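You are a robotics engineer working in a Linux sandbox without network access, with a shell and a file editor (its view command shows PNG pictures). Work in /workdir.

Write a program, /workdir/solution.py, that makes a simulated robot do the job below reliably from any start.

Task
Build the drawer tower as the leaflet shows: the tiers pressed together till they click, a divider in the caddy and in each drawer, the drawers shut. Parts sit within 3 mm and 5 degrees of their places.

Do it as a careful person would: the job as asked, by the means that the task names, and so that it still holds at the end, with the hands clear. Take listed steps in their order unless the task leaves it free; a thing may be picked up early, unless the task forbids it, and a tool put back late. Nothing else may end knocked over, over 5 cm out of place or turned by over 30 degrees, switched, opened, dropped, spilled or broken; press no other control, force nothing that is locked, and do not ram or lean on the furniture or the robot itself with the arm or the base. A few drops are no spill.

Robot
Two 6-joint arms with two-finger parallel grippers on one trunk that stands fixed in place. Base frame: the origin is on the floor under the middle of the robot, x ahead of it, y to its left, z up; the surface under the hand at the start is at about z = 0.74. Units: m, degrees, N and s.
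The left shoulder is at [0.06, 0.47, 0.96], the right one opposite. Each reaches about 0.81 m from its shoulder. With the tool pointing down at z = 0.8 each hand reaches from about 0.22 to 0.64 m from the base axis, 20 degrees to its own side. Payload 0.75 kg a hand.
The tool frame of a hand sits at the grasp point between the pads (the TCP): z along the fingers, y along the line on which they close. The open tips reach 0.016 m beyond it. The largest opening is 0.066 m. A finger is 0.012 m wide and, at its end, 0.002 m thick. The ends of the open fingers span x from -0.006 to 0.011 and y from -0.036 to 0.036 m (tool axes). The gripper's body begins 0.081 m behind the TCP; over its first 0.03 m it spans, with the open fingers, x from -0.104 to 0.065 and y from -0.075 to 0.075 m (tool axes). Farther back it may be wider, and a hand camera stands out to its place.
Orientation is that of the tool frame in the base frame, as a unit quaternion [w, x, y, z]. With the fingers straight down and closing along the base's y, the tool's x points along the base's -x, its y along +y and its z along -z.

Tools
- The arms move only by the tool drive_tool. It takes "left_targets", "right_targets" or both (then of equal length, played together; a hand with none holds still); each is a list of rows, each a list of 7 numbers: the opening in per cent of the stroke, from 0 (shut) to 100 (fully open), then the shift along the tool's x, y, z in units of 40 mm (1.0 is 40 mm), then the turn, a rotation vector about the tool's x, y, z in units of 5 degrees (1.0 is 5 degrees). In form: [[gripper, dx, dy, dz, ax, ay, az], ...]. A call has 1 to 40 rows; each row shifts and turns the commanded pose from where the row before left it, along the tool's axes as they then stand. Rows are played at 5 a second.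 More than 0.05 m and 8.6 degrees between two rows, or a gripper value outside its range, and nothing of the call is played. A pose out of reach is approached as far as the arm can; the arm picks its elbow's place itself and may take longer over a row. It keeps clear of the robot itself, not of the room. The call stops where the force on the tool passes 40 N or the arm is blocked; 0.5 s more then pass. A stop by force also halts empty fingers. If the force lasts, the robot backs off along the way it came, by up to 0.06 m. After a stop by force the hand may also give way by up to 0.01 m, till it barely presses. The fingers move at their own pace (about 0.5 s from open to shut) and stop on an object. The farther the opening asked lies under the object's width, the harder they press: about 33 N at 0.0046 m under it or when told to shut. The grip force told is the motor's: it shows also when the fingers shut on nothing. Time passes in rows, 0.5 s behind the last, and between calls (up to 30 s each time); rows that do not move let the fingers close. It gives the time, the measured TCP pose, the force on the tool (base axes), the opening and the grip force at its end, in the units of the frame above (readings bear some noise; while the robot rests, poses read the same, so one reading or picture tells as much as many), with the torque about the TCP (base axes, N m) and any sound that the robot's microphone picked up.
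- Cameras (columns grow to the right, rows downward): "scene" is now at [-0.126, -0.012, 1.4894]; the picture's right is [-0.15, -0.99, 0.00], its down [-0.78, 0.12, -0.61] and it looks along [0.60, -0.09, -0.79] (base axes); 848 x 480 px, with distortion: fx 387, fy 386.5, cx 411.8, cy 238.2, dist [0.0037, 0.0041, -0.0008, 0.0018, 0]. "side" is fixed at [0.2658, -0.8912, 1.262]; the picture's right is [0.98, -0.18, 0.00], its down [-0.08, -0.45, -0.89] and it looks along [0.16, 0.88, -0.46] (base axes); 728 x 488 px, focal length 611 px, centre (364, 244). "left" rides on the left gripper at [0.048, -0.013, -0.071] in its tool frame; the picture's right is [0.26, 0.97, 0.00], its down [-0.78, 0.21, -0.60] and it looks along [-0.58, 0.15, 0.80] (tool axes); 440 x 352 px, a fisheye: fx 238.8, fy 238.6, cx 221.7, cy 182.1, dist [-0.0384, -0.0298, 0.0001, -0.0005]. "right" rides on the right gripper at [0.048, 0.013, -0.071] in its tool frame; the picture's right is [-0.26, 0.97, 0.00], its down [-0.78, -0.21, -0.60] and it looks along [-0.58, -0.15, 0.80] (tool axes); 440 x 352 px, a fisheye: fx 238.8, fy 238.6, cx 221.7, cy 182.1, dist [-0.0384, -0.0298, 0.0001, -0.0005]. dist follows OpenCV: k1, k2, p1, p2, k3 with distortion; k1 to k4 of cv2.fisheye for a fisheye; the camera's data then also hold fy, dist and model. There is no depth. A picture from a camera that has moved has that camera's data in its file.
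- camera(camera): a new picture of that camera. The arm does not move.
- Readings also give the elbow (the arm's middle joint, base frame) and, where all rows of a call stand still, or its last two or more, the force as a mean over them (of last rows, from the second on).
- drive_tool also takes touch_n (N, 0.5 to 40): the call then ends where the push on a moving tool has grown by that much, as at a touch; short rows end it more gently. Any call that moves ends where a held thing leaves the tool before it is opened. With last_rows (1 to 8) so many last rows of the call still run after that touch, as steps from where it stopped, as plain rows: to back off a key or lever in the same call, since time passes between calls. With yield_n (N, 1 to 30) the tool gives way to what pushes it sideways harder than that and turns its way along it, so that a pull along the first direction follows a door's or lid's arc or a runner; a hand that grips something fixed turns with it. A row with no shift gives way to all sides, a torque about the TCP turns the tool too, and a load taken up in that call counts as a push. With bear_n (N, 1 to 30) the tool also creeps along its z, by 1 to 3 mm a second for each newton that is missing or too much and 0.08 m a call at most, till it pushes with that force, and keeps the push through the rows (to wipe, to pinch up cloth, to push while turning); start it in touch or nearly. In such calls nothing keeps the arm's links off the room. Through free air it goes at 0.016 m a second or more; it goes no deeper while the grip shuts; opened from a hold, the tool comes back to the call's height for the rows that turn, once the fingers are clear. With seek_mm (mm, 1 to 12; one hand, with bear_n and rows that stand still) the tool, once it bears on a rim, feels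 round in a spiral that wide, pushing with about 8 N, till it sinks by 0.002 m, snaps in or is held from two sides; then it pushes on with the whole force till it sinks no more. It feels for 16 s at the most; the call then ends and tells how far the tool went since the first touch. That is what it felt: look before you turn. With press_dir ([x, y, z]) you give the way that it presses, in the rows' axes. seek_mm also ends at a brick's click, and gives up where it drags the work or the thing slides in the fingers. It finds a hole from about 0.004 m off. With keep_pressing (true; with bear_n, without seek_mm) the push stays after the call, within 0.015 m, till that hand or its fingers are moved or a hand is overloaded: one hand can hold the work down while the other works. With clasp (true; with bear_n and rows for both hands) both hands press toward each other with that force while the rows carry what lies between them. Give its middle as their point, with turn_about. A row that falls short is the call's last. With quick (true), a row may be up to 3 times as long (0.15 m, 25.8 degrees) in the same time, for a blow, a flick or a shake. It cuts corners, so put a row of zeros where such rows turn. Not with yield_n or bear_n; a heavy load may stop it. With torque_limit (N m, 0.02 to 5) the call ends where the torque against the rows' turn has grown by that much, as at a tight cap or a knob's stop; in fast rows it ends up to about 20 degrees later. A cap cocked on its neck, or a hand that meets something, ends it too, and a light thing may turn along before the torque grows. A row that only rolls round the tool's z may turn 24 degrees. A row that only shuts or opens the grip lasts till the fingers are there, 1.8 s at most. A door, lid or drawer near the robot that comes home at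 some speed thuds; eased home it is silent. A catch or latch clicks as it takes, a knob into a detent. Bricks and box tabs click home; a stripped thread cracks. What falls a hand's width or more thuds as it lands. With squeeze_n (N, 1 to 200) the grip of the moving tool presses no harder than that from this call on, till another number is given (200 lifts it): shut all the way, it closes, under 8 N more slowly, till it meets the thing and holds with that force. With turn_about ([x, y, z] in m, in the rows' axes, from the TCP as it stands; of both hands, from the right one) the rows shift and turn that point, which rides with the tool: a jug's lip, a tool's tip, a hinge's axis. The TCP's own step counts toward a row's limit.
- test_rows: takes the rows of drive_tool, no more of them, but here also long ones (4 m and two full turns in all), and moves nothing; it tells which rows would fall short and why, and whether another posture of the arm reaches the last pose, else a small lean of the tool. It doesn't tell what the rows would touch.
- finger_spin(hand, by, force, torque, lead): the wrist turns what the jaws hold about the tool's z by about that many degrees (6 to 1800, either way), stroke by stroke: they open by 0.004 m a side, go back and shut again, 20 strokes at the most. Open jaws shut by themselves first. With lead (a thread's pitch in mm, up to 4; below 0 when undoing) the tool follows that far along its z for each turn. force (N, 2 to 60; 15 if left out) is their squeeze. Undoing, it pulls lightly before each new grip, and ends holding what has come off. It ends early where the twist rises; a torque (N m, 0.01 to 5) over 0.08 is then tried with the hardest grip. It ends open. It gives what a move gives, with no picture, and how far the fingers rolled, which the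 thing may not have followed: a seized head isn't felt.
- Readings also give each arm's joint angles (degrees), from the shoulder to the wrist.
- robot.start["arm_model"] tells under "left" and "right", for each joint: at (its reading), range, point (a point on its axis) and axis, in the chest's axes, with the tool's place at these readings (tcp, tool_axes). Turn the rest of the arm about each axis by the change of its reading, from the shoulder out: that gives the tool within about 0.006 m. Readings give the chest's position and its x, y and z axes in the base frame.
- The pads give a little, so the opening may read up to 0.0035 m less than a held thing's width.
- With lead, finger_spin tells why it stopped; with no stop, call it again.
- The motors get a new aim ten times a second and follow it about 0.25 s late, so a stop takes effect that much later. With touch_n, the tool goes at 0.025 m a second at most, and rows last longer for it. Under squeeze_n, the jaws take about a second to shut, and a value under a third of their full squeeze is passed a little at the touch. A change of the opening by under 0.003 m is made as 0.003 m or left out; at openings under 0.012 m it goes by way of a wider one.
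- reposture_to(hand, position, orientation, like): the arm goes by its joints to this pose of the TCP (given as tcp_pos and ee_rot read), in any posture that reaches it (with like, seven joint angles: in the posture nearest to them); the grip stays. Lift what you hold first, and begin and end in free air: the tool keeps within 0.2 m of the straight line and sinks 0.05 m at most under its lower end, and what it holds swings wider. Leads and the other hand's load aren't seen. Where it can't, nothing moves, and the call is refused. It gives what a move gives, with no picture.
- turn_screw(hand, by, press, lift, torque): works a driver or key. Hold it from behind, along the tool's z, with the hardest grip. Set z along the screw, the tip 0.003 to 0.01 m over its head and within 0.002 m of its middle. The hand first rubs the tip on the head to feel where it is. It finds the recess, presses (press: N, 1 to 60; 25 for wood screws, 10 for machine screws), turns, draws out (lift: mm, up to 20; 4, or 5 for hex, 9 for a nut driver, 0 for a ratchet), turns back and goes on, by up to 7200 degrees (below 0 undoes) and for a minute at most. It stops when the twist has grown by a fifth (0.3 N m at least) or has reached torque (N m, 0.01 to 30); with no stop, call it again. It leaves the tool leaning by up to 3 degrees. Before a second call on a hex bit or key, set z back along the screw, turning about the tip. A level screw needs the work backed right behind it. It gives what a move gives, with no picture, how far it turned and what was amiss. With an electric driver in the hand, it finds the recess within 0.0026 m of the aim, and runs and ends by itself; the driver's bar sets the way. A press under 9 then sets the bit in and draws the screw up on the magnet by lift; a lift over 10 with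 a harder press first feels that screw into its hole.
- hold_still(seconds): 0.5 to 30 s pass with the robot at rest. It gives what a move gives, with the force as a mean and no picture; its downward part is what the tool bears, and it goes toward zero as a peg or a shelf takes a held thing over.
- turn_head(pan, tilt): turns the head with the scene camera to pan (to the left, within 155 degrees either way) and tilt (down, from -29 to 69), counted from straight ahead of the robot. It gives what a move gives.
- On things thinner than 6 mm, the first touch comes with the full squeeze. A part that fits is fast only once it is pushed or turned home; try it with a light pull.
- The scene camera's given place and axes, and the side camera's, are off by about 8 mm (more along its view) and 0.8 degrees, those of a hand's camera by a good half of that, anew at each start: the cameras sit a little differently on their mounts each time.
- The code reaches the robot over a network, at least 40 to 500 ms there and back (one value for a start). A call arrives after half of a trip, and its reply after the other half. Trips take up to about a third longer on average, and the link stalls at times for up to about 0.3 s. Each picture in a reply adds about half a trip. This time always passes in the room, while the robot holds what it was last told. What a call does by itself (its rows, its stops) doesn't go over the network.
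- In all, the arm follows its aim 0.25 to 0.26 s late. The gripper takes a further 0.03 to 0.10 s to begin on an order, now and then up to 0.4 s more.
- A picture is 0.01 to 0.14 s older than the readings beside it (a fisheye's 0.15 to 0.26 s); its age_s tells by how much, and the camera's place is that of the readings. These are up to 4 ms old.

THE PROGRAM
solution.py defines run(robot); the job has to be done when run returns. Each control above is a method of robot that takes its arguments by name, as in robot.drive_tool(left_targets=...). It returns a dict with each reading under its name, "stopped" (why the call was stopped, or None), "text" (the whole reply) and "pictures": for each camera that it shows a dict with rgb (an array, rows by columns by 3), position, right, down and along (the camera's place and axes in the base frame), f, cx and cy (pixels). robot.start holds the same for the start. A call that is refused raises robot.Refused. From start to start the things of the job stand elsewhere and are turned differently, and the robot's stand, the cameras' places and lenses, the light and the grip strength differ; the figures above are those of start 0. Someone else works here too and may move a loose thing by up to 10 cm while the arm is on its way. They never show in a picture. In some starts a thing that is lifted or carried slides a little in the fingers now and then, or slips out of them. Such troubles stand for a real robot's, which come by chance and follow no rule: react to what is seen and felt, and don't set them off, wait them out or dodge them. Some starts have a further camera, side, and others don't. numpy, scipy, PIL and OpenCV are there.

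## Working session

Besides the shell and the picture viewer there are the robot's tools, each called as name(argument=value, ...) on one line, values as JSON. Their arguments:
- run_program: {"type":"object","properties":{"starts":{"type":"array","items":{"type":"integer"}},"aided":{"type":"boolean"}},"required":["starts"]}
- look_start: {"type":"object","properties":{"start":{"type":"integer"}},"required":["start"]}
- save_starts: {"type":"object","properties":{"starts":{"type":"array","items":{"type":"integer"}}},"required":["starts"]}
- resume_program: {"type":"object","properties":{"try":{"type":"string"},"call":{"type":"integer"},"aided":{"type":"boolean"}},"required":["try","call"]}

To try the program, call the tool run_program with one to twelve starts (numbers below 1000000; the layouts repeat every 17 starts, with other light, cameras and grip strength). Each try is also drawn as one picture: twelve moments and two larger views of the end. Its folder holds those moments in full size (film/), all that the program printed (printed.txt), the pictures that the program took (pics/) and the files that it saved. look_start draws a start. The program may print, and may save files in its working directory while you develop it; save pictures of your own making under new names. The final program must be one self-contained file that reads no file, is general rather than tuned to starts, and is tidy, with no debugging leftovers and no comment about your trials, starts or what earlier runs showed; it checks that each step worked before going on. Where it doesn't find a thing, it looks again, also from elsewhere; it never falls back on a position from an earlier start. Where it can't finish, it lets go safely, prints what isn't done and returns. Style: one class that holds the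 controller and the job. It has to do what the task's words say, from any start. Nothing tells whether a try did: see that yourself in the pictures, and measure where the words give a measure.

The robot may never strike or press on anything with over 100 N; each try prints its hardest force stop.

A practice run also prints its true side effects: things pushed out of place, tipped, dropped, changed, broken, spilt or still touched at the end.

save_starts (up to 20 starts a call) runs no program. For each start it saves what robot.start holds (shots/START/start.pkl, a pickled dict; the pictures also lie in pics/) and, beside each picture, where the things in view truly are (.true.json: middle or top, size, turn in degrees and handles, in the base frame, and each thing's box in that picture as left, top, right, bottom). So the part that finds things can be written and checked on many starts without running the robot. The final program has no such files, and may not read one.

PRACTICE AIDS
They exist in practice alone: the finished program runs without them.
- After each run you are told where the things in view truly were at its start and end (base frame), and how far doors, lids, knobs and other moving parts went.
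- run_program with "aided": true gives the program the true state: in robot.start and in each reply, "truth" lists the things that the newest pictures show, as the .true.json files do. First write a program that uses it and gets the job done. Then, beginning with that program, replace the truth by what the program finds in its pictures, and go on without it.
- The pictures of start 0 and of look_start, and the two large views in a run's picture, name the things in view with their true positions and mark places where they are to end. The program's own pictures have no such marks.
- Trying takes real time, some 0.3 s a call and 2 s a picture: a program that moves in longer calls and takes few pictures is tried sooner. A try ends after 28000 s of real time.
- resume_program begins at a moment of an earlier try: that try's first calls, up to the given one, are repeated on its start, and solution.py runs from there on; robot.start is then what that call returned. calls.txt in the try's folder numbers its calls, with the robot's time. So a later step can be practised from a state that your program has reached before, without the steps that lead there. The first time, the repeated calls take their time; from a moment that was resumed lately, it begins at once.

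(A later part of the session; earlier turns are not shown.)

```bash
cd /workdir && cat dev/src/4_motion.py
```

```text
    # ------------------------------------------------------------ moving

    @staticmethod
    def read_joints(reply, hand):
        w, x, y, z = reply[f'{hand}_ee_rot']
        return joints(hand, pose(Rotation.from_quat([x, y, z, w]).as_matrix(), reply[f'{hand}_tcp_pos']))

    def take(self, reply):
        """Takes in a reply's readings. The farther an arm has moved, the less is known of its wandering errors."""
        for hand, arm in self.arms.items():
            q = self.read_joints(reply, hand)
            arm.opening = reply[f'{hand}_opening']
            if np.linalg.norm(gap(chain(hand, q)[0], chain(hand, arm.q)[0]) / spread(0.3, 0.1)) > 1:
                kept = np.exp(-np.linalg.norm(q - arm.q) / 0.7 - 0.015)
                slots = slice(arm.slots.start + 6, arm.slots.stop)
                self.covariance[slots] *= kept
                self.covariance[:, slots] *= kept
                self.covariance[slots, slots] += np.diag((1 - kept**2) * WANDER**2)
                arm.bias[6:] *= kept
                arm.q = q
        heard = reply.get('heard') or ''
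        self.clicks += heard.count('snap') - heard.count('pop')
        return reply

    def drive(self, hand, path, grip=None, **options):
        """Leads a hand through joint readings, aiming ahead of each joint by its friction. Gives the last reply.

        With grip, the jaws go evenly to that opening on the way.
        """
        arm = self.arms[hand]
        aims, last = [arm.aim], arm.q
        for q in path:
            step = np.where(((q - last) * arm.way > 0) | (abs(q - last) > 0.06 * DEG), q - last, 0)
            way = np.where(step != 0, np.sign(step), arm.way)
            aim = aims[-1] + step + (way - arm.way) * arm.slack
            size = gap(chain(hand, aims[-1])[0], chain(hand, aim)[0]).reshape(2, 3)
            rows = int((np.linalg.norm(size, axis=1) / [0.04, 7 * DEG]).max()) + 1
            aims += list(np.linspace(aims[-1], aim, rows + 1)[1:])
            last, arm.way = last + step, way
        poses = [chain(hand, aim)[0] for aim in aims]
        grips = np.linspace(arm.grip, arm.grip if grip is None else grip, len(poses))
        rows = [np.r_[np.clip(100 * g / STROKE, 0, 100), gap(A, B) / spread(40, 5)].tolist()
                for g, A, B in zip(grips[1:], poses, poses[1:])]
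        arm.aim, arm.grip = aims[-1], grips[-1]
        for i in range(0, len(rows), 40):
            reply = self.take(self.robot.drive_tool(**{f'{hand}_targets': rows[i:i + 40]}, **options))
            if reply['stopped'] or 'out of reach' in reply['text']:
                self.resync(hand)
                break
        self.check_grips()
        if reply['stopped'] and 'left the tool' not in reply['stopped']:
            raise RuntimeError(f'the {hand} arm stopped: {reply["stopped"]}')
        return reply

    def check_grips(self):
        """A part that has left the fingers is taken to lie below them till it is found."""
        for hand, arm in self.arms.items():
            name = self.held(hand)
            if name and arm.opening < 0.8 * MM:
                self.suppose(name, self.nodes[name].sort, self.place(name), 15, 12)
                raise RuntimeError(f'the {name} has slipped out of the fingers')

    def resync(self, hand):
        """In free air the aim lies within friction of the readings."""
        arm = self.arms[hand]
        arm.aim = arm.q + SAG + arm.way * arm.slack

    def relax(self, hand):
        """Takes the aim of an arm that pushes back to where the arm is."""
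        arm = self.arms[hand]
        self.drive(hand, np.linspace(arm.q, 2 * arm.q + SAG + arm.way * arm.slack - arm.aim, 7)[1:])

    def set_grip(self, hand, opening, rows=1):
        """Moves the jaws alone. Gives the opening that they reach."""
        self.drive(hand, [self.arms[hand].q] * rows, opening)
        return self.arms[hand].opening

    def posture(self, hand, T):
        """The joint readings at which the tool truly stands at T."""
        return joints(hand, T) - self.offsets(hand)

    def nearest_posture(self, hand, T):
        """As posture, but where a joint is at its limit the tool keeps its place and leans."""
        q, limits = self.posture(hand, T), (LOWEST - 2 * DEG, HIGHEST + 2 * DEG)
        if leeway(q) > -2 * DEG:
            return q
        return least_squares(lambda q: gap(T, chain(hand, q + self.offsets(hand))[0]) / spread(1, 10),
                             np.clip(q, LOWEST, HIGHEST), bounds=limits).x

    def glide(self, name, goal, stride=8 * MM, **options):
        """Moves a hand, or what it holds, straight to a pose."""
        hand = name if name in HANDS else self.nodes[name].parent
        start, grip = self.place(name), self.place(hand, name)
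        step = gap(start, goal)
        count = int(max(np.linalg.norm(step[:3]) / stride, np.linalg.norm(step[3:]) / (3 * DEG))) + 1
        path = [self.nearest_posture(hand, nudge(start, step * k / count) @ grip) for k in range(1, count + 1)]
        return self.drive(hand, path, **options)

    def trim(self, name, goal, tolerance):
        """One move of a hand, or what it holds, to a pose close by, unless that promises nothing. Tells if it moved.

        A small one uses only the joints that are worth it, since a joint that has to turn back does so unevenly.
        How far it then overshoots teaches its friction.
        """
        hand = name if name in HANDS else self.nodes[name].parent
        arm, error = self.arms[hand], gap(self.place(name), goal) / tolerance
        effect, tries = self.sensitivity(name, None)[:, arm.slots][:, :6] / tolerance[:, None], []
        for used in list(itertools.product((1, 0), repeat=6))[:-1]:
            A = effect * used
            step = np.linalg.solve(A.T @ A + np.eye(6) / (10 * DEG)**2, A.T @ error)
            scatter = np.where(step * arm.way < 0, 0.08 * DEG + 0.25 * arm.slack, 0.07 * DEG)
            tries.append((((error - A @ step)**2).sum() + ((A * scatter)**2).sum(), step))
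        left, step = min(tries, key=lambda tried: tried[0])
        if left > 0.75 * (error**2).sum():
            return False
        q, way = np.clip(arm.q + step, LOWEST - 2 * DEG, HIGHEST + 2 * DEG), arm.way
        self.drive(hand, [q])
        overshoot = np.clip((arm.q - q) * arm.way + 0.05 * DEG, -0.4 * DEG, 0.4 * DEG) * (arm.way != way)
        arm.slack = np.clip(arm.slack - [0.1, 0.25, 0.15, 0.08, 0.08, 0.08] * overshoot, 0.2 * SLACK, 2 * SLACK)
        return True

    def settle(self, name, goal, tolerance):
        """Brings a hand, or what it holds, within a tolerance of a pose by the readings."""
        for _ in range(4):
            if (abs(gap(self.place(name), goal)) < tolerance).all() or not self.trim(name, goal, tolerance):
                break

    def creep(self, name, goal, tolerance, stride=4 * MM):
        """Goes to a pose in short moves, each of which also takes out what the last one erred."""
        start = self.place(name)
        way = apply(inv(goal), start[:3, 3]) * (tolerance[:3] == tolerance[:3].max())
        count = int(np.linalg.norm(way) / stride + 0.5)
        for k in range(count - 1, -1, -1):
            self.trim(name, goal @ pose(p=way * k / count), tolerance)
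        self.settle(name, goal, tolerance)

    def obstacles(self, arm=None, moved=None):
        """What a hand has to keep clear of: the parts that lie about, some maybe moved, and the given arm."""
        places = {name: self.place(name) for name in self.parts() if self.nodes[self.root(name)].parent not in HANDS}
        places.update(moved or {})
        blocks = [(inv(T), low, high) for name, T in places.items()
                  for low, high in zip(self.nodes[name].kind.fine.low, self.nodes[name].kind.fine.high)]
        board = inv(self.place('board')) if 'board' in self.nodes else None
        blocks.append((pose(), [-1, -1, 0], [0.18, 1, 0.84]))
        if board is not None:
            blocks.append((inv(self.backdrop), [-0.4, 0, 0], [0.4, 1, 0.27]))
        frames, low, high = map(np.array, zip(*blocks))
        return Record(frames=frames, middle=(low + high) / 2, half=(high - low) / 2, board=board,
                      spheres=self.spheres(arm, self.arms[arm].q, self.arms[arm].grip) if arm else np.zeros((0, 4)))

    def spheres(self, hand, q, opening, loaded=True):
        """Spheres in the base frame that stand for an arm and what it holds."""
        T, places, _ = chain(hand, q + self.offsets(hand))
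        spheres, name = hand_spheres(opening), self.held(hand)
        if name and loaded:
            points = apply(self.nodes[name].T, self.nodes[name].kind.coarse.points[::3])
            spheres = np.vstack([spheres, np.c_[points, np.zeros(len(points))]])
        return np.vstack([np.c_[apply(T, spheres[:, :3]), spheres[:, 3]], arm_spheres(places)])

    @staticmethod
    def clearance(spheres, world):
        """The least distance from the spheres to the obstacles."""
        points, radii = spheres[:, :3], spheres[:, 3]
        local = points @ world.frames[:, :3, :3].transpose(0, 2, 1) + (world.frames[:, :3, 3] - world.middle)[:, None]
        room = np.linalg.norm(np.maximum(abs(local) - world.half[:, None], 0), axis=2).min(0)
        floor = np.full(len(points), BOARD_TOP - BOARD_THICKNESS)
        if world.board is not None:
            u, v, _ = apply(world.board, points).T
            floor[(abs(u) < BOARD[0]) & (abs(v) < BOARD[1])] = BOARD_TOP
            floor[(radii > 0) & (v > 0) & ((abs(u) > BOARD[0]) | (v > BOARD[1]))] = BOARD_TOP + 0.06
        room = np.minimum(np.minimum(room, points[:, 2] - floor), 0.66 - abs(points[:, 1]))
        if len(world.spheres):
            room = np.minimum(room, (cdist(points, world.spheres[:, :3]) - world.spheres[:, 3]).min(1) - 10 * MM)
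        return (room - radii).min()

    def route(self, hand, goal, grip=None):
        """A path to a posture that keeps clear of everything, as little lifted as will do; None if there is none."""
        arm, world = self.arms[hand], self.obstacles(OTHER[hand])

        def room(q):
            return self.clearance(self.spheres(hand, q, max(arm.grip, arm.opening, grip or 0)), world)

        def raised(q, amount):
            return q + np.array([0, -1, 0, 0, 1, 0]) * amount * DEG

        def drawn_back(q, amount):
            return joints(hand, shift(z=4 * amount * MM) @ chain(hand, q)[0] @ shift(z=-4 * amount * MM))

        ends, best = [(q, room(q) - 3 * MM) for q in (arm.q, goal)], (-np.inf, None)
        lifts = sorted(itertools.product((0, 5, 10, 18, 28), repeat=2), key=sum)
        for detour, lift, (a, b) in itertools.product(([], [self.parking(hand)]), (raised, drawn_back), lifts):
            corners = [arm.q, *np.clip([lift(arm.q, a), *detour, lift(goal, b)], LOWEST - 2 * DEG, HIGHEST + 2 * DEG), goal]
            path = [q for p, r in zip(corners, corners[1:]) if abs(r - p).max() > 1e-6
                    for q in np.linspace(p, r, int(np.linalg.norm((r - p) / [3, 3, 4, 7, 6, 7]) / DEG) + 2)[1:]]
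            spare = np.inf
            for q in path:
                wanted, free = min(0.03, *(least + 0.06 * np.linalg.norm(q - end) for end, least in ends)), room(q)
                spare = min(spare, (free - wanted) * (1 if wanted > 25 * MM else 3))
                if spare < best[0] or free < min(wanted - 7 * MM, 8 * MM):
                    break
            else:
                if spare > 0:
                    return path or [goal]
                if spare > best[0] + 2 * MM:
                    best = spare, path
        return best[1]

    def in_free_air(self, hand):
        arm = self.arms[hand]
        return self.clearance(self.spheres(hand, arm.q, arm.opening), self.obstacles()) > 12 * MM

    def travel(self, hand, goal, grip=None):
        """Takes a hand through free air to a posture; the other arm makes way if it must."""
        other, met = OTHER[hand], False
        for _ in range(4):
            path = self.route(hand, goal, grip)
            if (met or path is None) and not self.parked(other) and self.in_free_air(other):
                for arm in (other, hand, other):
                    self.drive(arm, self.route(arm, self.parking(arm)) or [self.arms[arm].q])
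                path = self.route(hand, goal, grip)
            if path is None:
                raise RuntimeError(f'the {hand} arm finds no free way')
            met = 'other arm' in self.drive(hand, path, grip)['text']
            if len(path) > 3:
                self.resync(hand)
            if (abs(gap(chain(hand, self.arms[hand].q)[0], chain(hand, goal)[0])) < spread(14, 4)).all():
                return
        raise RuntimeError(f'the {hand} arm does not arrive')

    @staticmethod
    def parking(hand):
        return joints(hand, shift(0.33, 0.44 * np.sign(SHOULDER[hand][1]), 1.08) @ turn('y', -15 * DEG) @ DOWN)

    def parked(self, hand):
        return abs(self.arms[hand].q - self.parking(hand)).max() < 5 * DEG

    def park(self, *hands):
        for hand in hands or HANDS:
            if not self.parked(hand):
                self.travel(hand, self.parking(hand))

    def watch(self, hand, target, azimuth, elevation, distance, coming=()):
        """Puts a hand's camera where it sees a point from about that direction, clear of the spheres to come.

        Tells whether there is such a place.
        """
        world = self.obstacles(OTHER[hand])
        if len(coming):
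            world.spheres = coming
        mount = self.place(f'{hand} camera', hand)
        thick = world.spheres[world.spheres[:, 3] > 0]
        choices = itertools.product(range(-90, 91, 15), (0, -10, 10, 20, 30), (0, 0.025, 0.05, 0.09), range(-90, 91, 18))
        for swing, tilt, back, roll in sorted(choices, key=lambda c: np.linalg.norm(np.divide(c, (25, 12, 0.03, 90)))):
            sight = pose(p=target) @ turn('z', azimuth + swing * DEG) @ turn('y', np.pi / 2 + elevation + tilt * DEG)
            camera = sight @ shift(z=-distance - back) @ turn('z', roll * DEG + np.pi / 2) @ turn('x', -20 * DEG)
            q = self.posture(hand, camera @ inv(mount))
            if leeway(q) < 3 * DEG or any(self.clearance(self.spheres(hand, q, opening), world) < room
                                          for opening, room in ((STROKE, 0.02), (STROKE / 3, 0.01))):
                continue
            ray = np.linspace(camera[:3, 3], target, 12)
            if (cdist(ray, thick[:, :3]) > thick[:, 3] + 0.015).all():
                self.travel(hand, q, 0 if self.held(hand) else STROKE)
                return True
        return False
```

```bash
cd /workdir && cat dev/src/5_handling.py
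```

```text
    # ------------------------------------------------------------ taking and putting

    def all_grips(self, name, hands=HANDS):
        """The pinches of a part's walls, each with the tool's pose in the part's axes as its hold."""
        node, choices = self.nodes[name], []
        depth = {'holder': 7, 'purple divider': 11}.get(node.sort, 21)
        for rank, (x, y, rim, along) in enumerate(node.kind.walls):
            for hand, flip, lean in itertools.product(hands, (0, 180), (0, -10, 10, -20, 20, -30, 30, -40, 40)):
                hold = fingers_at(np.array([x, y, rim - depth]) * MM, (along + flip) * DEG, lean * DEG)
                choices.append(Record(hand=hand, hold=hold, cost=0.15 * min(rank, 3) + (lean / 30)**2))
        return choices

    def usable(self, name, T, choices, taking=False, limit=None):
        """Those grips that an arm reaches, clear of all else, when the part is at T; the best first."""
        world, fit = self.obstacles(moved={} if self.nodes[name].parent in HANDS else {name: T}), []
        for choice in sorted(choices, key=lambda choice: choice.cost):
            q = self.posture(choice.hand, T @ choice.hold)
            if leeway(q) < (0 if taking else 4 * DEG):
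                continue
            openings = (PINCH_OPEN if taking else RELEASE_OPEN,) + (() if 'divider' in name else (10 * MM,))
            room = [self.clearance(self.spheres(choice.hand, q, opening, False), world) for opening in openings]
            if min(room) > 2 * MM:
                cost = choice.cost + (max(0, 55 * DEG - q[2]) / (25 * DEG))**2 + max(0, 1 - room[0] / (6 * MM))
                fit.append(Record(**{**vars(choice), 'cost': cost + 0.3 * (q[5] / np.pi)**2}))
                if len(fit) == limit:
                    break
        return sorted(fit, key=lambda choice: choice.cost)

    def approach(self, name, wanted):
        """Brings open fingers over the best of the wanted grips, looking at the part on the way. Gives that grip."""
        choice = None
        for back in (70 * MM, 32 * MM, 32 * MM, 32 * MM):
            options = self.usable(name, self.place(name), wanted, True, 40)
            if not options:
                raise RuntimeError(f'there is no way to take the {name}')
            choice = next((c for c in options if choice and c.hand == choice.hand and c.hold is choice.hold), options[0])
            goal = self.place(name) @ choice.hold
            if np.linalg.norm((goal - self.place(OTHER[choice.hand]))[:3, 3]) < 0.35:
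                self.park(OTHER[choice.hand])
            self.travel(choice.hand, self.posture(choice.hand, goal @ shift(z=-back)), STROKE)
            self.expect(choice.hand, name)
            if back < 50 * MM and (abs(gap(goal, self.place(name) @ choice.hold)) < spread(8, 6)).all():
                return choice
        raise RuntimeError(f'the {name} does not stay in place')

    def pinch(self, name, wanted):
        """Shuts the fingers on a part in the best of the wanted grips. Gives that grip as it has turned out."""
        choice = self.approach(name, wanted)
        hand, goal = choice.hand, self.place(name) @ choice.hold
        self.glide(hand, goal @ shift(z=-26 * MM), grip=PINCH_OPEN)
        self.glide(hand, goal @ shift(z=-7 * MM))
        self.creep(hand, goal, spread([2, 1.5, 2.01], 2))
        for _ in range(3):
            error = gap(goal, self.place(hand)) * [1, 0, 1, 0, 1, 0]
            opening = self.set_grip(hand, 0)
            if 0.8 * MM < opening < 9 * MM:
                choice.hold = nudge(choice.hold, error)
                return choice
            self.set_grip(hand, PINCH_OPEN)
            if opening < 14 * MM or 'divider' not in name:
                break
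            self.settle(hand, shift(z=5 * MM) @ self.place(hand), spread(1.5, 2))  # they have caught the holder
        self.nodes[name].sure = False
        raise RuntimeError(f'the fingers have missed the {name}')

    def lift(self, name, hand, hold, doubt):
        """Lifts a pinched part off its seat; the hold is known to about so many mm and degrees."""
        up = self.place(name)[:3, 2]
        self.add(name, hand, inv(hold), spread(0.2, 0.2), self.nodes[name].sort)
        self.nodes[name].taken = hold
        self.loosen(name, self.sliding(name, doubt, doubt))
        self.glide(hand, pose(p=up * 20 * MM) @ self.place(hand), 3 * MM)
        self.glide(hand, shift(z=25 * MM) @ self.place(hand) @ shift(z=-10 * MM))

    def pick(self, name, wanted):
        """Takes a part by the best of the wanted grips and lifts it."""
        choice = self.pinch(name, wanted)
        self.lift(name, choice.hand, choice.hold, 2.3)

    def sunk(self, name):
        """How far a part has slid down between the fingers since they took it."""
        node = self.nodes[name]
        return (apply(inv(node.T), TIP) - apply(node.taken, TIP))[2]

    def board_handle(self):
        empty = [name for name in self.parts('holder') if not self.held(name)]
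        if not empty:
            raise RuntimeError('there is no empty holder to move the board by')
        return min(empty, key=lambda name: np.linalg.norm(self.centre(name) - SHOULDER['left']))

    def board_swing(self, angle):
        """How the board moves, in its own axes, when it is drawn by its handle: about a point beyond its middle."""
        lever = self.nodes[self.board_handle()].T[:3, 3]
        pivot = pose(p=-lever * BOARD_DRAG**2 / (lever @ lever))
        return pivot @ turn('z', angle) @ inv(pivot)

    def after_swing(self, name, angle):
        return self.place('board') @ self.board_swing(angle) @ self.place(name, 'board') if angle else self.place(name)

    def grasp_handle(self, hand, holder, angle):
        """Pinches a holder end to end. The more the elbow is bent, the less of the force limit goes to its friction."""
        def postures(grip):
            return [self.posture(hand, self.after_swing(holder, a) @ grip.hold) for a in (0, angle)]

        world = self.obstacles()
        grips = [grip for grip in self.all_grips(holder, (hand,)) if min(map(leeway, postures(grip))) > 2 * DEG
                 and self.clearance(self.spheres(hand, postures(grip)[0], STROKE), world) > 0]
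        if not grips:
            raise RuntimeError('there is no way to move the board')
        hold = max(grips, key=lambda grip: postures(grip)[0][2] - 0.1 * abs(postures(grip)[0][5])).hold
        self.park(OTHER[hand])
        self.travel(hand, self.posture(hand, self.place(holder) @ shift(z=45 * MM) @ hold), STROKE)
        self.expect(hand, holder)
        self.glide(hand, self.place(holder) @ shift(z=14 * MM) @ hold)
        for height in (12 * MM, -1 * MM):
            self.creep(hand, self.place(holder) @ shift(z=height) @ hold, spread([2, 2, 2], 2))
        if self.set_grip(hand, 0) < 35 * MM:
            raise RuntimeError(f'the fingers have missed the {holder}')

    def swing_board(self, angle):
        """Swings the board till its left end stands nearer by that angle than at first, lifting a little to ease it.

        Away from the robot it goes only as far as the stretching arm takes it without strain.
        """
        hand, holder, away = 'left', self.board_handle(), angle < self.swung
        self.grasp_handle(hand, holder, angle - self.swung)
        hold, felt = self.place(hand, holder), (0, 0, 5 if away else -5)
        for _ in range(30):
            if abs(angle - self.swung) < 0.3 * DEG or away and np.hypot(*felt[:2]) - 0.55 * felt[2] > 25.5:
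                break
            step, before = np.clip(angle - self.swung, -0.5 * DEG, 0.5 * DEG), self.place(hand)[:3, 3]
            goal = self.after_swing(holder, step)
            way = (goal - self.place(holder))[:3, 3]
            goal = pose((goal @ hold)[:3, :3], before + way + [0, 0, 0.3 * MM * (felt[2] + 6)])
            felt = self.glide(hand, goal, 3 * MM)[f'{hand}_force']
            print('>>> slide', gap(goal, self.place(hand)) / spread(1, 1), felt, self.arms[hand].opening)
            if self.arms[hand].opening < 35 * MM:
                break
            step *= (self.place(hand)[:3, 3] - before) @ way / (way @ way)
            self.nodes['board'].T = self.place('board') @ self.board_swing(step)
            self.swung += step
            self.loosen('board', np.diag(spread([3, 3, 0], [0, 0, 0.5])**2))
            self.assume(holder, hand, inv(hold), spread([1, 1, 1e3], 1e3))
        self.relax(hand)
        self.set_grip(hand, STROKE)
        self.glide(hand, shift(z=45 * MM) @ self.place(hand))
        self.resync(hand)
        self.loosen('board', np.diag(spread([5, 5, 0], [0, 0, 1])**2))
        for name in self.loose():
            if 'divider' not in name:
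                _, rise, tilt = self.lying(self.nodes[name].kind, self.centre(name)[:2])
                self.loosen(name, np.diag(spread([5, 5, rise], [tilt, tilt, 1 + tilt / 2])**2))
        self.see(self.snap(hand), holder)
        self.review()
        if angle - self.swung > DEG:
            raise RuntimeError('the board does not come along')

    def release(self, name, parent, height):
        """Lets go of a part that stands at that height in its new parent's axes, and draws the hand away."""
        hand = self.nodes[name].parent
        self.lay_flat(name, parent, height)
        self.set_grip(hand, RELEASE_OPEN)
        self.withdraw(hand)

    def withdraw(self, hand, distance=50 * MM):
        self.glide(hand, self.place(hand) @ shift(z=-distance), 10 * MM)
        self.resync(hand)

    def lower(self, name, goal):
        """Lowers a held part to a pose in short moves, or till it is felt to stand: it may hang lower than believed."""
        hand, least = self.nodes[name].parent, 12
        for _ in range(12):
            height = max(0, gap(goal, self.place(name))[2] - 5 * MM)
            felt = self.glide(name, goal @ shift(z=height), 3 * MM)[f'{hand}_force'][2]
            if height == 0 or felt > least + 9:
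                break
            least = min(least, felt)

    def stand(self, name, T):
        """Stands a held part on the board."""
        hand = self.nodes[name].parent
        self.travel(hand, self.posture(hand, T @ shift(z=36 * MM) @ self.place(hand, name)))
        self.settle(name, T @ shift(z=21 * MM), spread([3, 3, 4], 1.5))
        self.lower(name, T @ shift(z=-4 * MM))

    def put(self, name, T):
        """Sets a held box down on the board."""
        hand = self.nodes[name].parent
        self.stand(name, T)
        self.release(name, 'board', -self.nodes[name].kind.low[2])
        self.set_grip(hand, STROKE)
        self.expect(hand, name)

    def footprints(self, names):
        return {name: apply(self.place(name), self.nodes[name].kind.coarse.points) for name in names}

    @staticmethod
    def within(points, T, low, high):
        local = apply(inv(T), points)[:, :2]
        return ((local > low) & (local < high)).all(1).any()

    def on_board(self, T, margin):
        return (abs(apply(inv(self.place('board')), T[:3, 3])[:2]) < BOARD - margin).all()

    def free_places(self, name, zones=()):
        """Level poses for a box on free places of the board, off the tower's site and these zones; the handiest first."""
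        kind, here, board = self.nodes[name].kind, self.place(name), self.place('board')
        taken = [points[::4] for points in self.footprints(set(self.parts()) - set(self.family(name))).values()]
        taken += [apply(T, lattice(low + 5 * MM, high - 5 * MM, 0.02)) for T, (low, high) in [(self.site, SITE), *zones]]
        spots = apply(board, lattice(0.03 - BOARD, BOARD - 0.03, 0.012))
        reach = cdist(spots[:, :2], [SHOULDER[hand][:2] for hand in HANDS]).min(1)
        inside = (BOARD - abs(apply(inv(board), spots)[:, :2])).min(1)
        cost = np.linalg.norm(spots - here[:3, 3], axis=1) + 3 * np.maximum(0, reach - 0.48) + 3 * np.maximum(0, 0.06 - inside)
        places = []
        for angle in np.arange(0, 360, 15) * DEG:
            axes = turn('z', angle)[:3, :2]
            low, high = (spots @ axes + end[:2] for end in (kind.low, kind.high))
            room = np.maximum(low[:, None] - np.vstack(taken) @ axes, np.vstack(taken) @ axes - high[:, None]).max(2).min(1)
            swing = abs((angle - heading(here) + np.pi) % (2 * np.pi) - np.pi)
            total = cost + 0.03 * swing + 15 * np.maximum(0, 18 * MM - room)
            places += [(total[k], *spots[k, :2], angle) for k in np.flatnonzero(room > 6 * MM)]
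        return (self.level(*place[1:], -kind.low[2]) for place in sorted(places))

    def relocate(self, name, wanted, zones=()):
        """Puts a box on a free place, if it can be on one where one of the wanted grips takes it."""
        now = self.usable(name, self.place(name), self.all_grips(name), True)
        places = list(self.free_places(name, zones)) if now else []
        for T in itertools.chain((T for T in places if self.usable(name, T, wanted, True, 1)), places):
            both = self.usable(name, T, now, limit=12)
            if both:
                self.pick(name, both)
                return self.put(name, T)
        raise RuntimeError(f'there is no way to bring the {name} to a free place')

    def present_grip(self, name):
        hand = self.nodes[name].parent
        return [Record(hand=hand, hold=self.place(hand, name), cost=0)]

    def set_down(self, name):
        for T in self.free_places(name):
            if self.usable(name, T, self.present_grip(name)):
                return self.put(name, T)
        raise RuntimeError(f'there is no free place for the {name}')

    def grips_for(self, name, uses, hands=HANDS, choices=None):
        choices = choices or self.all_grips(name, hands)
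        for T in uses:
            choices = self.usable(name, T, choices)
        return choices

    def grip_will_do(self, name, uses):
        return self.sunk(name) < (4 if 'purple' in name else 8) * MM and self.grips_for(name, uses, choices=self.present_grip(name))

    def regrip(self, name, uses):
        """Stands a divider on the board and shifts the parted fingers along it, to a grip that will do at these poses."""
        hand = self.nodes[name].parent
        side = self.place(hand, name)[1, 1]
        alike = [grip for grip in self.all_grips(name, (hand,)) if grip.hold[1, 1] * side > 0]
        wanted = self.grips_for(name, uses, choices=alike)
        for T in self.free_places(name):
            if self.usable(name, T, self.present_grip(name)) and self.usable(name, T, wanted):
                hold = self.usable(name, T, wanted)[0].hold
                self.stand(name, T)
                self.lay_flat(name, 'board', 0)
                self.set_grip(hand, REGRIP_OPEN)
                self.glide(hand, self.place(name) @ hold, 3 * MM)
                self.settle(hand, self.place(name) @ hold, spread([3, 2, 2], 3))
                self.set_grip(hand, 0)
                self.lift(name, hand, hold, 4)
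                return self.see(self.snap(hand), name)
        raise RuntimeError(f'there is no free place for the {name}')

    def fetch(self, name, uses, hands=HANDS):
        """Gets a box into a grip that will do at all the poses where it is to be used."""
        if self.nodes[name].parent in HANDS:
            if self.nodes[name].parent in hands and self.grip_will_do(name, uses):
                return
            self.set_down(name)
        wanted = self.grips_for(name, uses, hands)
        if not self.usable(name, self.place(name), wanted, True, 1):
            self.relocate(name, wanted)
        self.pick(name, wanted)

    # ------------------------------------------------------------ fitting one part to another

    def spectate(self, name, target, poses, view):
        """Sets the other hand's camera to watch a held part, out of its way to these poses on the target.

        The view is (focus, azimuth, elevation, distance) in the target's axes.
        """
        hand, T = self.nodes[name].parent, self.place(target)
        postures = [self.posture(hand, T @ local @ self.place(hand, name)) for local in poses]
        focus, azimuth, elevation, distance = view
        azimuth += (0, 20, -20)[self.troubles % 3]
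        for way in (np.linspace(self.arms[hand].q, postures[0], 8)[5:-1], ()):
            coming = np.vstack([self.spheres(hand, q, RELEASE_OPEN) for q in (*way, *postures)])
            if self.watch(OTHER[hand], apply(T, focus), heading(T) + azimuth * DEG, elevation * DEG, distance, coming):
                return
        raise RuntimeError(f'the {OTHER[hand]} camera finds no place to look from')

    def bring(self, name, target, poses, view, own=False):
        """Brings a held part to the first of its poses on the target, with the other hand's camera watching."""
        hand = self.nodes[name].parent
        self.park(hand)
        self.spectate(name, target, poses, view)
        self.expect(OTHER[hand], target)
        self.travel(hand, self.posture(hand, self.place(target) @ poses[0] @ self.place(hand, name)))
        if self.parked(OTHER[hand]):
            self.spectate(name, target, poses, view)
        self.loosen(name, self.sliding(name, 1, 1))
        self.observe(name, target, own)
        if self.sunk(name) > 8 * MM:
            raise RuntimeError(f'the {name} has slid in the fingers')

    def observe(self, name, target, own=False):
        """Measures a held part and its target together. Gives the part's pose in the target's axes."""
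        hand, seen = self.nodes[name].parent, set()
        parts = (name,) if self.covers(name, target) else (target, name)
        for camera in (OTHER[hand], hand)[:1 + own]:
            pic = self.snap(camera)
            self.loosen(name, self.sliding(name, 0.15, 0.15))
            seen |= {part for part in parts if self.see(pic, part)}
        for part in set(parts) - seen:
            raise RuntimeError(f'the {part} is not where it should be')
        return self.place(name, target)

    def covers(self, name, target):
        """Tells whether a tier hangs so close over another that it hides the rim."""
        return name in TIERS and self.place(name, target)[2, 3] < TIER + 60 * MM

    def align(self, name, target, local, tolerance, own=False):
        """Moves a held part till the cameras show it at a pose on its target."""
        for _ in range(3):
            self.creep(name, self.place(target) @ local, tolerance)
            self.observe(name, target, own)
            if (abs(gap(self.place(name, target), local)) < 2.5 * tolerance).all():
                break

    def touched(self, name, target, mm=1.5):
        """After a contact both the held part and the tower may have given way."""
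        root = self.root(target)
        self.loosen(name, self.sliding(name, 0.7, 1))
        self.loosen(root, self.sliding(root, mm, 1))
```

```bash
cd /workdir && cat dev/src/6_job.py
```

```text
    # ------------------------------------------------------------ the leaflet's steps

    def find_parts(self):
        """Calibrates the hands' cameras, and finds the board and all parts."""
        for hand in HANDS:
            if not self.calibrate(hand, prepare(self.robot.start['pictures'][hand])):
                self.calibrate(hand, self.snap(hand))
        self.robot.turn_head(pan=0, tilt=50)
        for pic in self.overviews():
            if 'board' not in self.nodes:
                self.add('board', None, find_board(pic, self.place(pic.camera)), spread([30, 30, 1.5], [0.1, 0.1, 3]))
                self.assume('board', pic.camera, self.place('board', pic.camera), spread([5, 5, 1e3], [1e3, 1e3, 1]))
                self.backdrop = self.place('board') @ shift(y=BOARD[1] + 0.11)  # the leaflet stands beyond it
            self.survey(pic)
            missing = [sort for sort, count in PARTS.items() if len(self.parts(sort)) < count]
            if not missing:
                break
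        else:
            raise RuntimeError(f'a {missing[0]} is nowhere to be found')
        for name in sorted(self.loose(), key=lambda name: -abs(self.centre(name)[1])):
            if not self.nodes[name].sure or self.nodes[name].lead < CLEAR_LEAD:
                self.inspect(name)

    def blockers(self, site, prints):
        """The things on the tower's site and in the drawers' lane, but for one drawer that can be the first in."""
        on_site, in_lane = ([name for name, points in prints.items() if self.within(points, site, *zone)]
                            for zone in (SITE, LANE))
        spare = [name for name in in_lane if self.nodes[name].sort == 'drawer' and name not in on_site][:1]
        return [name for name in dict.fromkeys(on_site + in_lane) if name not in spare]

    def choose_site(self):
        """A place for the tower that both arms reach well, its front to the left, with little to clear away."""
        prints = self.footprints(set(self.parts()) - {BASE})
        sites = []
        for x, y, a in itertools.product(np.arange(0.27, 0.47, 0.015), np.arange(-0.12, 0.121, 0.015), range(150, 211, 10)):
            T = self.level(x, y, a * DEG, PLUG)
            if self.on_board(T, 0.075):
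                blockers = self.blockers(T, prints)
                if all(self.nodes[self.root(name)].sort != 'holder' for name in blockers):
                    reach = sum((max(0, np.linalg.norm((x, y) - SHOULDER[hand][:2]) - 0.53) / 0.04)**2 for hand in HANDS)
                    sites.append((len(blockers) + reach + ((a - 180) / 25)**2, T))
        if not sites:
            raise RuntimeError('there is no place for the tower')
        return min(sites, key=lambda site: site[0])[1]

    def clear(self, names, *zones):
        """Moves boxes off the site and these zones, each to where the hand that needs it later can take it."""
        for name in names:
            hand, use = ('left', shift(0, -OUT, FLOOR)) if 'drawer' in name else ('right', shift(z=2 * TIER))
            self.relocate(name, self.grips_for(name, [self.site @ use], (hand,)), zones)

    def clear_site(self):
        for name in filter(None, map(self.held, HANDS)):
            self.set_down(name)
        self.clear(self.blockers(self.site, self.footprints(set(self.loose()) - {BASE})), (self.site, LANE))

    def found_tower(self):
        """Stands the lowest casing where both arms can work on it."""
        if self.site is None:
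            self.site = self.choose_site()
            self.add('home', 'board', inv(self.place('board')) @ self.site, spread(0.1, 0.1))
        self.clear_site()
        self.fetch(BASE, [self.site])
        self.put(BASE, self.site)

    def drawer_in(self, casing):
        return self.held(casing, 'drawer') or self.held(casing, 'shut drawer')

    def add_drawer(self, casing):
        if not self.drawer_in(casing):
            self.fit_drawer(casing)
        self.shut(casing)

    def add_divider(self, tier):
        box = self.drawer_in(tier) or tier
        if not self.held(box):
            self.fit_divider(box)
        if box != tier:
            self.shut(tier)

    def add_tier(self, name, lower):
        if not self.clicked(name):
            self.stack(name, lower)
        if not self.clicked(name):
            self.press(name)
        self.assume(name, lower, shift(z=TIER), spread([0.3, 0.3, 1e3], [1e3, 1e3, 0.2]))
        self.add(name, lower, shift(z=TIER), spread(0.3, 0.2), name)
        self.loosen(BASE, self.sliding(BASE, 3, 2))

    def clicked(self, name):
        """Tells whether all joints of the tower up to this tier have been heard to click."""
        return self.clicks >= TIERS.index(name)

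    def fit_drawer(self, casing):
        """Slides a drawer into a casing, most of the way."""
        name = self.held('left', 'drawer')
        if name is None:
            self.clear_site()
            prints = self.footprints(self.loose('drawer'))
            name = min(prints, key=lambda n: (not self.within(prints[n], self.site, *LANE),
                                              np.linalg.norm(self.centre(n) - self.site[:3, 3])))
        entry, deep = shift(0, -OUT, FLOOR + 5 * MM), shift(0, -AJAR, FLOOR + 0.5 * MM)
        self.fetch(name, [self.place(casing) @ T for T in (entry, deep)], ('left',))
        tolerance = spread([0.7, 2, 1.1], [0.7, 0.8, 0.5])
        poses = [shift(0, -6 * MM, 20 * MM) @ entry, entry, shift(y=32 * MM) @ entry]
        self.bring(name, casing, poses, ((0, -0.06, 0.025), -90, 55, 0.165))
        for x, z in ((0, 0), (0, 2), (1.2, 0), (-1.2, 0)):
            start = shift(x * MM, 0, z * MM) @ entry
            self.align(name, casing, shift(0, -4 * MM, 4 * MM) @ start, spread([1, 2, 1.5], 1))
            self.align(name, casing, start, tolerance)
            self.creep(name, self.place(casing) @ shift(y=14 * MM) @ start, tolerance, 5 * MM)
            self.glide(name, self.place(casing) @ shift(x * MM, 32 * MM, -6.5 * MM) @ entry, 3 * MM)
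            self.touched(name, casing)
            if self.observe(name, casing)[1, 3] > 21 * MM - OUT:
                break
            self.glide(name, self.place(casing) @ shift(0, -6 * MM, 6 * MM) @ entry, 5 * MM)
            self.touched(name, casing)
            self.observe(name, casing)
        else:
            raise RuntimeError(f'the {name} does not go into the {casing}')
        self.spectate(name, casing, [poses[-1], deep, shift(z=50 * MM) @ deep], ((0, -0.02, 0.025), -90, 45, 0.2))
        for T in (shift(y=-48 * MM) @ deep, deep):
            self.glide(name, self.place(casing) @ T, 4 * MM)
            self.touched(name, casing)
            if self.observe(name, casing)[1, 3] < T[1, 3] - 15 * MM:
                raise RuntimeError(f'the {name} sticks in the {casing}')
        self.release(name, casing, FLOOR)

    def shut(self, casing):
        """Shuts a drawer by pinching its front to the casing's crossbar; a tower that has strayed is drawn back by it."""
        name = self.drawer_in(casing)
        choices = [Record(hand=hand, hold=shift(x * MM, -57.8 * MM, 29 * MM) @ turn('z', flip * DEG) @ turn('y', lean * DEG)
                          @ DOWN @ pose(p=-TIP), cost=(lean / 30)**2 + (hand == 'right'))
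                   for hand, x, flip, lean in itertools.product(HANDS, (-19, 19), (0, 180), (0, -15, 15, -30, 30))]
        reached = [(c.cost + 0.3 * np.linalg.norm(q - self.arms[c.hand].q), c) for c in choices
                   for q in [self.posture(c.hand, self.place(casing) @ c.hold)] if leeway(q) > 5 * DEG]
        if not reached:
            raise RuntimeError(f'the front of the {name} is out of reach')
        choice = min(reached, key=lambda pair: pair[0])[1]
        hand, ajar = choice.hand, np.clip(self.place(name, casing)[1, 3], -40 * MM, 0)
        over = self.place(casing) @ shift(y=ajar / 2) @ choice.hold
        self.park(OTHER[hand])
        self.travel(hand, self.posture(hand, over @ shift(z=-40 * MM)), min(STROKE, 32 * MM - ajar))
        self.glide(hand, over)
        self.glide(hand, self.place(casing) @ choice.hold, 3 * MM, grip=26 * MM)
        self.settle(hand, self.place(casing) @ choice.hold, spread([3, 1, 2.5], [2, 2, 1]))
        opening = self.set_grip(hand, 0, 5)
        strayed = gap(pose(), self.place('home', BASE)) * [1, 1, 0, 0, 0, 1]
        if 2 * MM < opening < 7 * MM and (abs(strayed) > spread(22, 10)).any():
            self.glide(hand, nudge(self.place(BASE), strayed) @ self.place(hand, BASE), 3 * MM)
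            self.relax(hand)
            self.nodes[BASE].T = nudge(self.nodes[BASE].T, 0.8 * strayed)
            self.loosen(BASE, self.sliding(BASE, 4, 3))
        self.set_grip(hand, 40 * MM, 3)
        self.withdraw(hand)
        self.loosen(BASE, self.sliding(BASE, 1.5, 1.5))
        if opening > 7 * MM:
            raise RuntimeError(f'the {name} does not shut')
        self.add(name, casing, SHUT, spread(0.2, 0.15), 'shut drawer')

    def swing_needed(self, name, ease):
        """How far the board has to be swung for a divider to be pinched with so many degrees of leeway."""
        grips = self.all_grips(name)
        for angle in np.arange(0, 12, 0.5) * DEG:
            T = self.after_swing(name, angle)
            if any(leeway(self.posture(grip.hand, T @ grip.hold)) > ease * DEG for grip in grips):
                break
        return angle

    def take_divider(self, name, box, ways):
        """Takes a divider so that it can go one of these ways into a box, having drawn the board nearer if need be."""
        if self.swing_needed(name, 2):
            self.swing_board(self.swung + max(self.swing_needed(part, 6) for part in self.loose(self.nodes[name].sort)))
        self.pick(name, [grip for way in ways for grip in self.grips_for(name, [self.place(box) @ T for T in way])])

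    def return_board(self):
        """Pushes a board that overhangs the table back, while the caddy still weighs down its far side."""
        if self.swung > 2.2 * DEG:
            self.swing_board(0)

    def follow_drawer(self, pic, name):
        """Takes it in if a picture from above shows that a shut drawer has come out again."""
        self.nodes[name].T = SHUT
        fit = self.fit(pic, [name], np.diag(spread([0, 10, 0], 0)**2), shift(y=-6 * MM))
        out = -gap(self.place(name, pic.camera), fit.T)[1] if fit and fit.score > 0.6 else 0
        if out > 3.5 * MM:
            self.nodes[name].T = shift(y=-out) @ SHUT

    def between_ribs(self, name, box):
        """Tells whether both ends of a held divider are in their slots.

        One that is behind a drawer's ribs may have drawn the drawer out, but unlike one between them it can go backward.
        """
        y, ribs_top, _ = SLOT[self.nodes[box].sort]
        self.touched(name, box)
        if apply(self.observe(name, box, True), [[-0.04, 0, 0], [0.04, 0, 0]])[:, 2].max() > ribs_top - 2.5 * MM:
            return False
        if box != 'caddy':
            self.nodes[box].T = SHUT
            T = self.place(name, box)
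            self.glide(name, self.place(box) @ pose(T[:3, :3], (0, y + 8 * MM, ribs_top - 11 * MM)), 3 * MM)
            self.touched(name, box, 3)
            self.observe(name, box, True)
        return abs(self.place(name, box)[1, 3] - y - 0.5 * MM) < 4 * MM

    def stands(self, pic, name):
        """Tells whether a picture shows a divider on its seat."""
        self.see(pic, BASE)
        fit = self.fit(pic, [name])
        return fit and fit.score > GOOD_FIT and gap(self.place(name, pic.camera), fit.T)[2] < 3 * MM

    def fit_divider(self, box):
        """Lowers a divider into the slots of a drawer or the caddy."""
        sort = 'yellow divider' if box == 'caddy' else 'purple divider'
        y, ribs_top, rim = SLOT[self.nodes[box].sort]
        ways = [[shift(0, y, z) @ turn('z', flip) for z in (rim + 18 * MM, ribs_top + 5 * MM, FLOOR)] for flip in (0, np.pi)]
        name = self.held('left', sort) or self.held('right', sort)
        if name is None:
            name = min(self.loose(sort), key=lambda name: self.centre(name)[0])
            self.take_divider(name, box, ways)
        hand = self.nodes[name].parent

        def handiness(way):
            q = self.posture(hand, self.place(box) @ way[-1] @ self.place(hand, name))
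            return min(leeway(q), 10 * DEG) - 0.02 * abs(q[5])

        poses = max(ways, key=handiness)
        _, hover, seat = poses
        uses = [self.place(box) @ T for T in poses]
        if not self.grip_will_do(name, uses):
            self.regrip(name, uses)
        self.bring(name, box, poses, ((0, y, ribs_top), -90 if hand == 'left' else 90, 50, 0.165), True)
        tolerance = spread([0.7, 0.7, 1.5], [1.5, 1, 0.6])
        ahead = MM if hand == 'left' else -MM
        for aside, along in ((0, 0), (0, 0), (1, -1), (-1, 1), (1, 1), (-1, -1)):
            start = shift(aside * MM, (along - 2.5) * ahead) @ hover
            self.align(name, box, shift(z=rim - ribs_top) @ start, 1.5 * tolerance, True)
            if box != 'caddy':
                self.follow_drawer(self.snap(hand), box)
            self.align(name, box, start, tolerance, True)
            self.creep(name, self.place(box) @ shift(z=-2.5 * MM) @ start, tolerance)
            for depth in (9.5, 14):
                self.glide(name, self.place(box) @ shift(0, 4.5 * ahead, -depth * MM) @ start, 2 * MM)
            if self.between_ribs(name, box):
                break
            self.glide(name, shift(z=rim - ribs_top + 22 * MM) @ self.place(name))
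            self.touched(name, box)
            self.observe(name, box, True)
            if not self.grip_will_do(name, [self.place(box) @ seat]):
                raise RuntimeError(f'the {name} has slid in the fingers')
        else:
            raise RuntimeError(f'the {name} does not go into its slots')
        self.lower(name, self.place(box) @ shift(z=-2 * MM) @ seat)
        self.release(name, box, FLOOR)
        self.add(name, box, seat, spread(0.2, 0.15), sort)
        self.loosen(BASE, self.sliding(BASE, 2, 2))
        if not any(self.stands(self.snap(camera), name) for camera in (OTHER[hand], hand)):
            self.suppose(name, sort, self.place(name), 15, 12)
            raise RuntimeError(f'the {name} does not stand in the {box}')

    def stack(self, name, lower):
        """Sets a casing or the caddy on the tier below: a back corner of its plug dips in and slides into its corner."""
        def hung(inside, up, roll=1.8, pitch=2):
            tilt = PLUG_CORNER @ turn('y', roll * DEG) @ turn('x', -pitch * DEG) @ inv(PLUG_CORNER)
            return shift(-0.75 * inside * MM, (1 - inside) * MM, TIER + up * MM) @ tilt

        poses, tolerance = [hung(5.5, 38), hung(5.5, 18), shift(z=TIER)], spread([0.8, 1, 1.5], [0.8, 0.6, 0.6])
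        self.fetch(name, [self.place(lower) @ T for T in poses[1:]], ('right',))
        self.bring(name, lower, poses, ((0, 0, TIER + 30 * MM), 90, 50, 0.19))
        self.align(name, lower, hung(5.5, 25), 1.5 * tolerance)
        self.align(name, lower, poses[1], tolerance)
        self.creep(name, self.place(lower) @ hung(5.5, 6), tolerance)
        for way in ((5.5, 0.5), (-2.5, 0), (-2, -1, 0, 1)):
            self.glide(name, self.place(lower) @ hung(*way), 2 * MM)
        self.release(name, lower, TIER + 1 * MM)
        self.add(name, lower, shift(z=TIER + 1 * MM), spread([1, 1, 2], [2, 2, 1]), name)
        self.loosen(BASE, self.sliding(BASE, 4, 2))
        self.attach(name, 'board')
        seen = self.measure(self.snap('left'), name, stray=self.sliding(name, 6, 5))
        if not seen or (abs(gap(poses[-1], self.place(name, lower))) > spread([5, 5, 5], [2, 2, 4])).any():
            raise RuntimeError(f'the {name} sits on the rim of the {lower}')

    def press(self, name):
        """Presses on the middle of a tier's floor with shut fingers till it clicks."""
        T, hand = self.place(name), 'right'
        arm, away = self.arms[hand], np.arctan2(*(T[:2, 3] - SHOULDER[hand][:2])[::-1])
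        spot = pose(p=apply(T, [0, -0.012 * (name == 'caddy'), FLOOR])) @ turn('z', away)
        for lean in (0, 10, 20, 30):
            tool = spot @ turn('y', -lean * DEG) @ DOWN @ pose(p=-TIP)
            if self.posture(hand, tool)[2] > 58 * DEG:
                break
        self.park(OTHER[hand])
        self.travel(hand, self.posture(hand, shift(z=80 * MM) @ tool), 0)
        self.glide(hand, shift(z=15 * MM) @ tool)
        self.creep(hand, shift(z=4 * MM) @ tool, spread([2, 2, 2.1], 3))
        felt = self.glide(hand, tool, 3 * MM)[f'{hand}_force']
        _, places, axes = chain(hand, arm.q)
        per_newton = np.cross(axes, apply(tool, TIP) - places) @ [0, 0, -1] / STIFFNESS
        asked = 0
        while not self.clicked(name) and np.linalg.norm(felt) < 34 and asked < 45:
            more = np.clip((34 - np.linalg.norm(felt)) / 3, 1.5, 5)
            felt = self.drive(hand, [arm.q + per_newton * more] * 2)[f'{hand}_force']
            asked += more
        print('>>> press', asked, felt, gap(tool, self.place(hand)) / spread(1, 1))
        self.drive(hand, [arm.q - per_newton * asked * k / 6 for k in range(1, 7)])
        self.glide(hand, shift(z=80 * MM) @ self.place(hand))
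        self.resync(hand)
        if not self.clicked(name):
            raise RuntimeError(f'the {name} does not click')

    def push_knob(self, level):
        """Pushes a drawer's knob with the left hand's shut fingertips, leaning back from the knobs above it."""
        hand, world = 'left', self.obstacles()

        def tool(lean, mm, up=0):
            spot = KNOB_FRONT + [0, mm * MM, level * TIER + (up - 4) * MM]
            T = lean @ pose(p=-TIP)
            return self.place(BASE) @ pose(p=spot) @ shift(y=-apply(T, hand_spheres(0)[:8, :3])[:, 1].max()) @ T

        def fits(lean):
            postures = [self.posture(hand, tool(lean, *where)) for where in ((-30, 15), (4, 0))]
            spheres = self.spheres(hand, postures[1], 0)
            return min(map(leeway, postures)) > 2 * DEG and self.clearance(spheres[spheres[:, 3] > 0], world) > 8 * MM

        leans = [turn('x', back * DEG) @ turn('y', side * DEG) @ turn('z', roll * DEG) @ DOWN
                 for back, side, roll in itertools.product((35, 45, 55), range(-30, 31, 15), range(0, 360, 90))]
        leans.sort(key=lambda lean: 3 * lean[2, 2] + 0.3 * np.linalg.norm(self.posture(hand, tool(lean, 0)) - self.arms[hand].q))
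        lean = next(filter(fits, leans), None)
        if lean is not None:
            self.travel(hand, self.posture(hand, tool(lean, -30, 15)), 0)
            self.glide(hand, tool(lean, -14, 3))
            self.settle(hand, tool(lean, -9), spread(2, 1.5))
            for mm in (0, 6, -12, -30):
                self.glide(hand, tool(lean, mm), 4 * MM)
            self.resync(hand)
            self.nodes[BASE].T = self.nodes[BASE].T @ shift(y=4 * MM)
            self.loosen(BASE, np.diag(spread([0.5, 4, 0.1], [0.1, 0.1, 2])**2))

    def finish(self):
        """Pushes home the drawers, which the work above them has shaken, and checks that they are shut."""
        if not self.clicked(TIERS[-1]):
            self.press(TIERS[-1])
        self.drawers_ajar()
        for level in (2, 1, 0):
            self.push_knob(level)
        ajar = self.drawers_ajar()
        self.park()
        if ajar:
            raise RuntimeError(f'the {ajar[0]} is not shut')

    def drawers_ajar(self):
        """Looks at the tower's front from the side. Gives the drawers that stand out."""
        T, drawers = self.place(BASE), self.parts('shut drawer')
        if not self.watch('left', apply(T, [0, -0.04, 1.5 * TIER]), heading(T) + 140 * DEG, 35 * DEG, 0.19):
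            raise RuntimeError('the left camera finds no place to look from')
        pic = self.snap('left')
        self.see(pic, BASE)
        out = {}
        for name in drawers:
            fit = self.fit(pic, [name], np.diag(spread([0, 4, 0], 0)**2))
            out[name] = -gap(self.place(name, pic.camera), fit.T)[1] if fit else 0
        print('>>> ajar', out)
        return [name for name in drawers if out[name] > 3 * MM]

    def get_clear(self):
        """Takes both hands out of any contact, and looks at what they hold."""
        for hand, arm in self.arms.items():
            self.resync(hand)
            name = self.held(hand)
            if name in TIERS[1:] and self.clicked(name):
                self.release(name, TIERS[TIERS.index(name) - 1], TIER)
                continue
            if not self.in_free_air(hand):
                if name is None:
                    self.set_grip(hand, arm.grip or min(STROKE, arm.opening + RELEASE_OPEN))
                    self.withdraw(hand)
                    continue
                x, y, _ = self.place(name, BASE)[:3, 3]
                if self.nodes[name].sort == 'drawer' and abs(x) < 20 * MM and -OUT - 8 * MM < y < 0:
                    self.glide(name, self.place(name) @ shift(y=-OUT - 8 * MM - y), 5 * MM)
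                self.glide(hand, shift(z=60 * MM) @ self.place(hand))
            if name:
                self.loosen(name, self.sliding(name, 5, 8))
                if 'divider' in name:
                    self.see(self.snap(hand), name)

    def attempt(self, step, *arguments):
        """Does a step, after a trouble anew from how things then stand. Gives whether it is done."""
        for again in range(TRIES):
            try:
                if again:
                    self.get_clear()
                if self.done:
                    self.review()
                if self.done > 1:
                    self.site = self.place(BASE)
                step(*arguments)
                return True
            except (RuntimeError, self.robot.Refused) as trouble:
                print(f'Trouble: {trouble}.')
                self.troubles += 1
                if self.site is not None and self.nodes[BASE].parent == 'board':
                    self.nodes[BASE].sure = False
        return False

    def let_go(self):
        """Sets down whatever the hands hold, and takes them away."""
        for _ in range(3):
            try:
                self.get_clear()
                for name in filter(None, map(self.held, HANDS)):
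                    self.set_down(name)
                return self.park()
            except (RuntimeError, self.robot.Refused) as trouble:
                print(f'Trouble: {trouble}.')

    def build(self):
        steps = [('finding the parts', self.find_parts), ('setting up the white casing', self.found_tower)]
        for lower, upper in zip(TIERS, TIERS[1:]):
            steps += [(f'the drawer in the {lower}', self.add_drawer, lower),
                      (f'the divider in the {lower}', self.add_divider, lower),
                      (f'the {upper} on the {lower}', self.add_tier, upper, lower)]
        steps.insert(-1, ('putting the board back', self.return_board))
        steps += [('the divider in the caddy', self.add_divider, TIERS[-1]), ('shutting the drawers', self.finish)]
        while self.done < len(steps) and self.attempt(*steps[self.done][1:]):
            self.done += 1
        if self.done < len(steps):
            self.let_go()
            print('Not done: ' + ', '.join(step[0] for step in steps[self.done:]) + '.')


def run(robot):
    TowerBuilder(robot).build()
```

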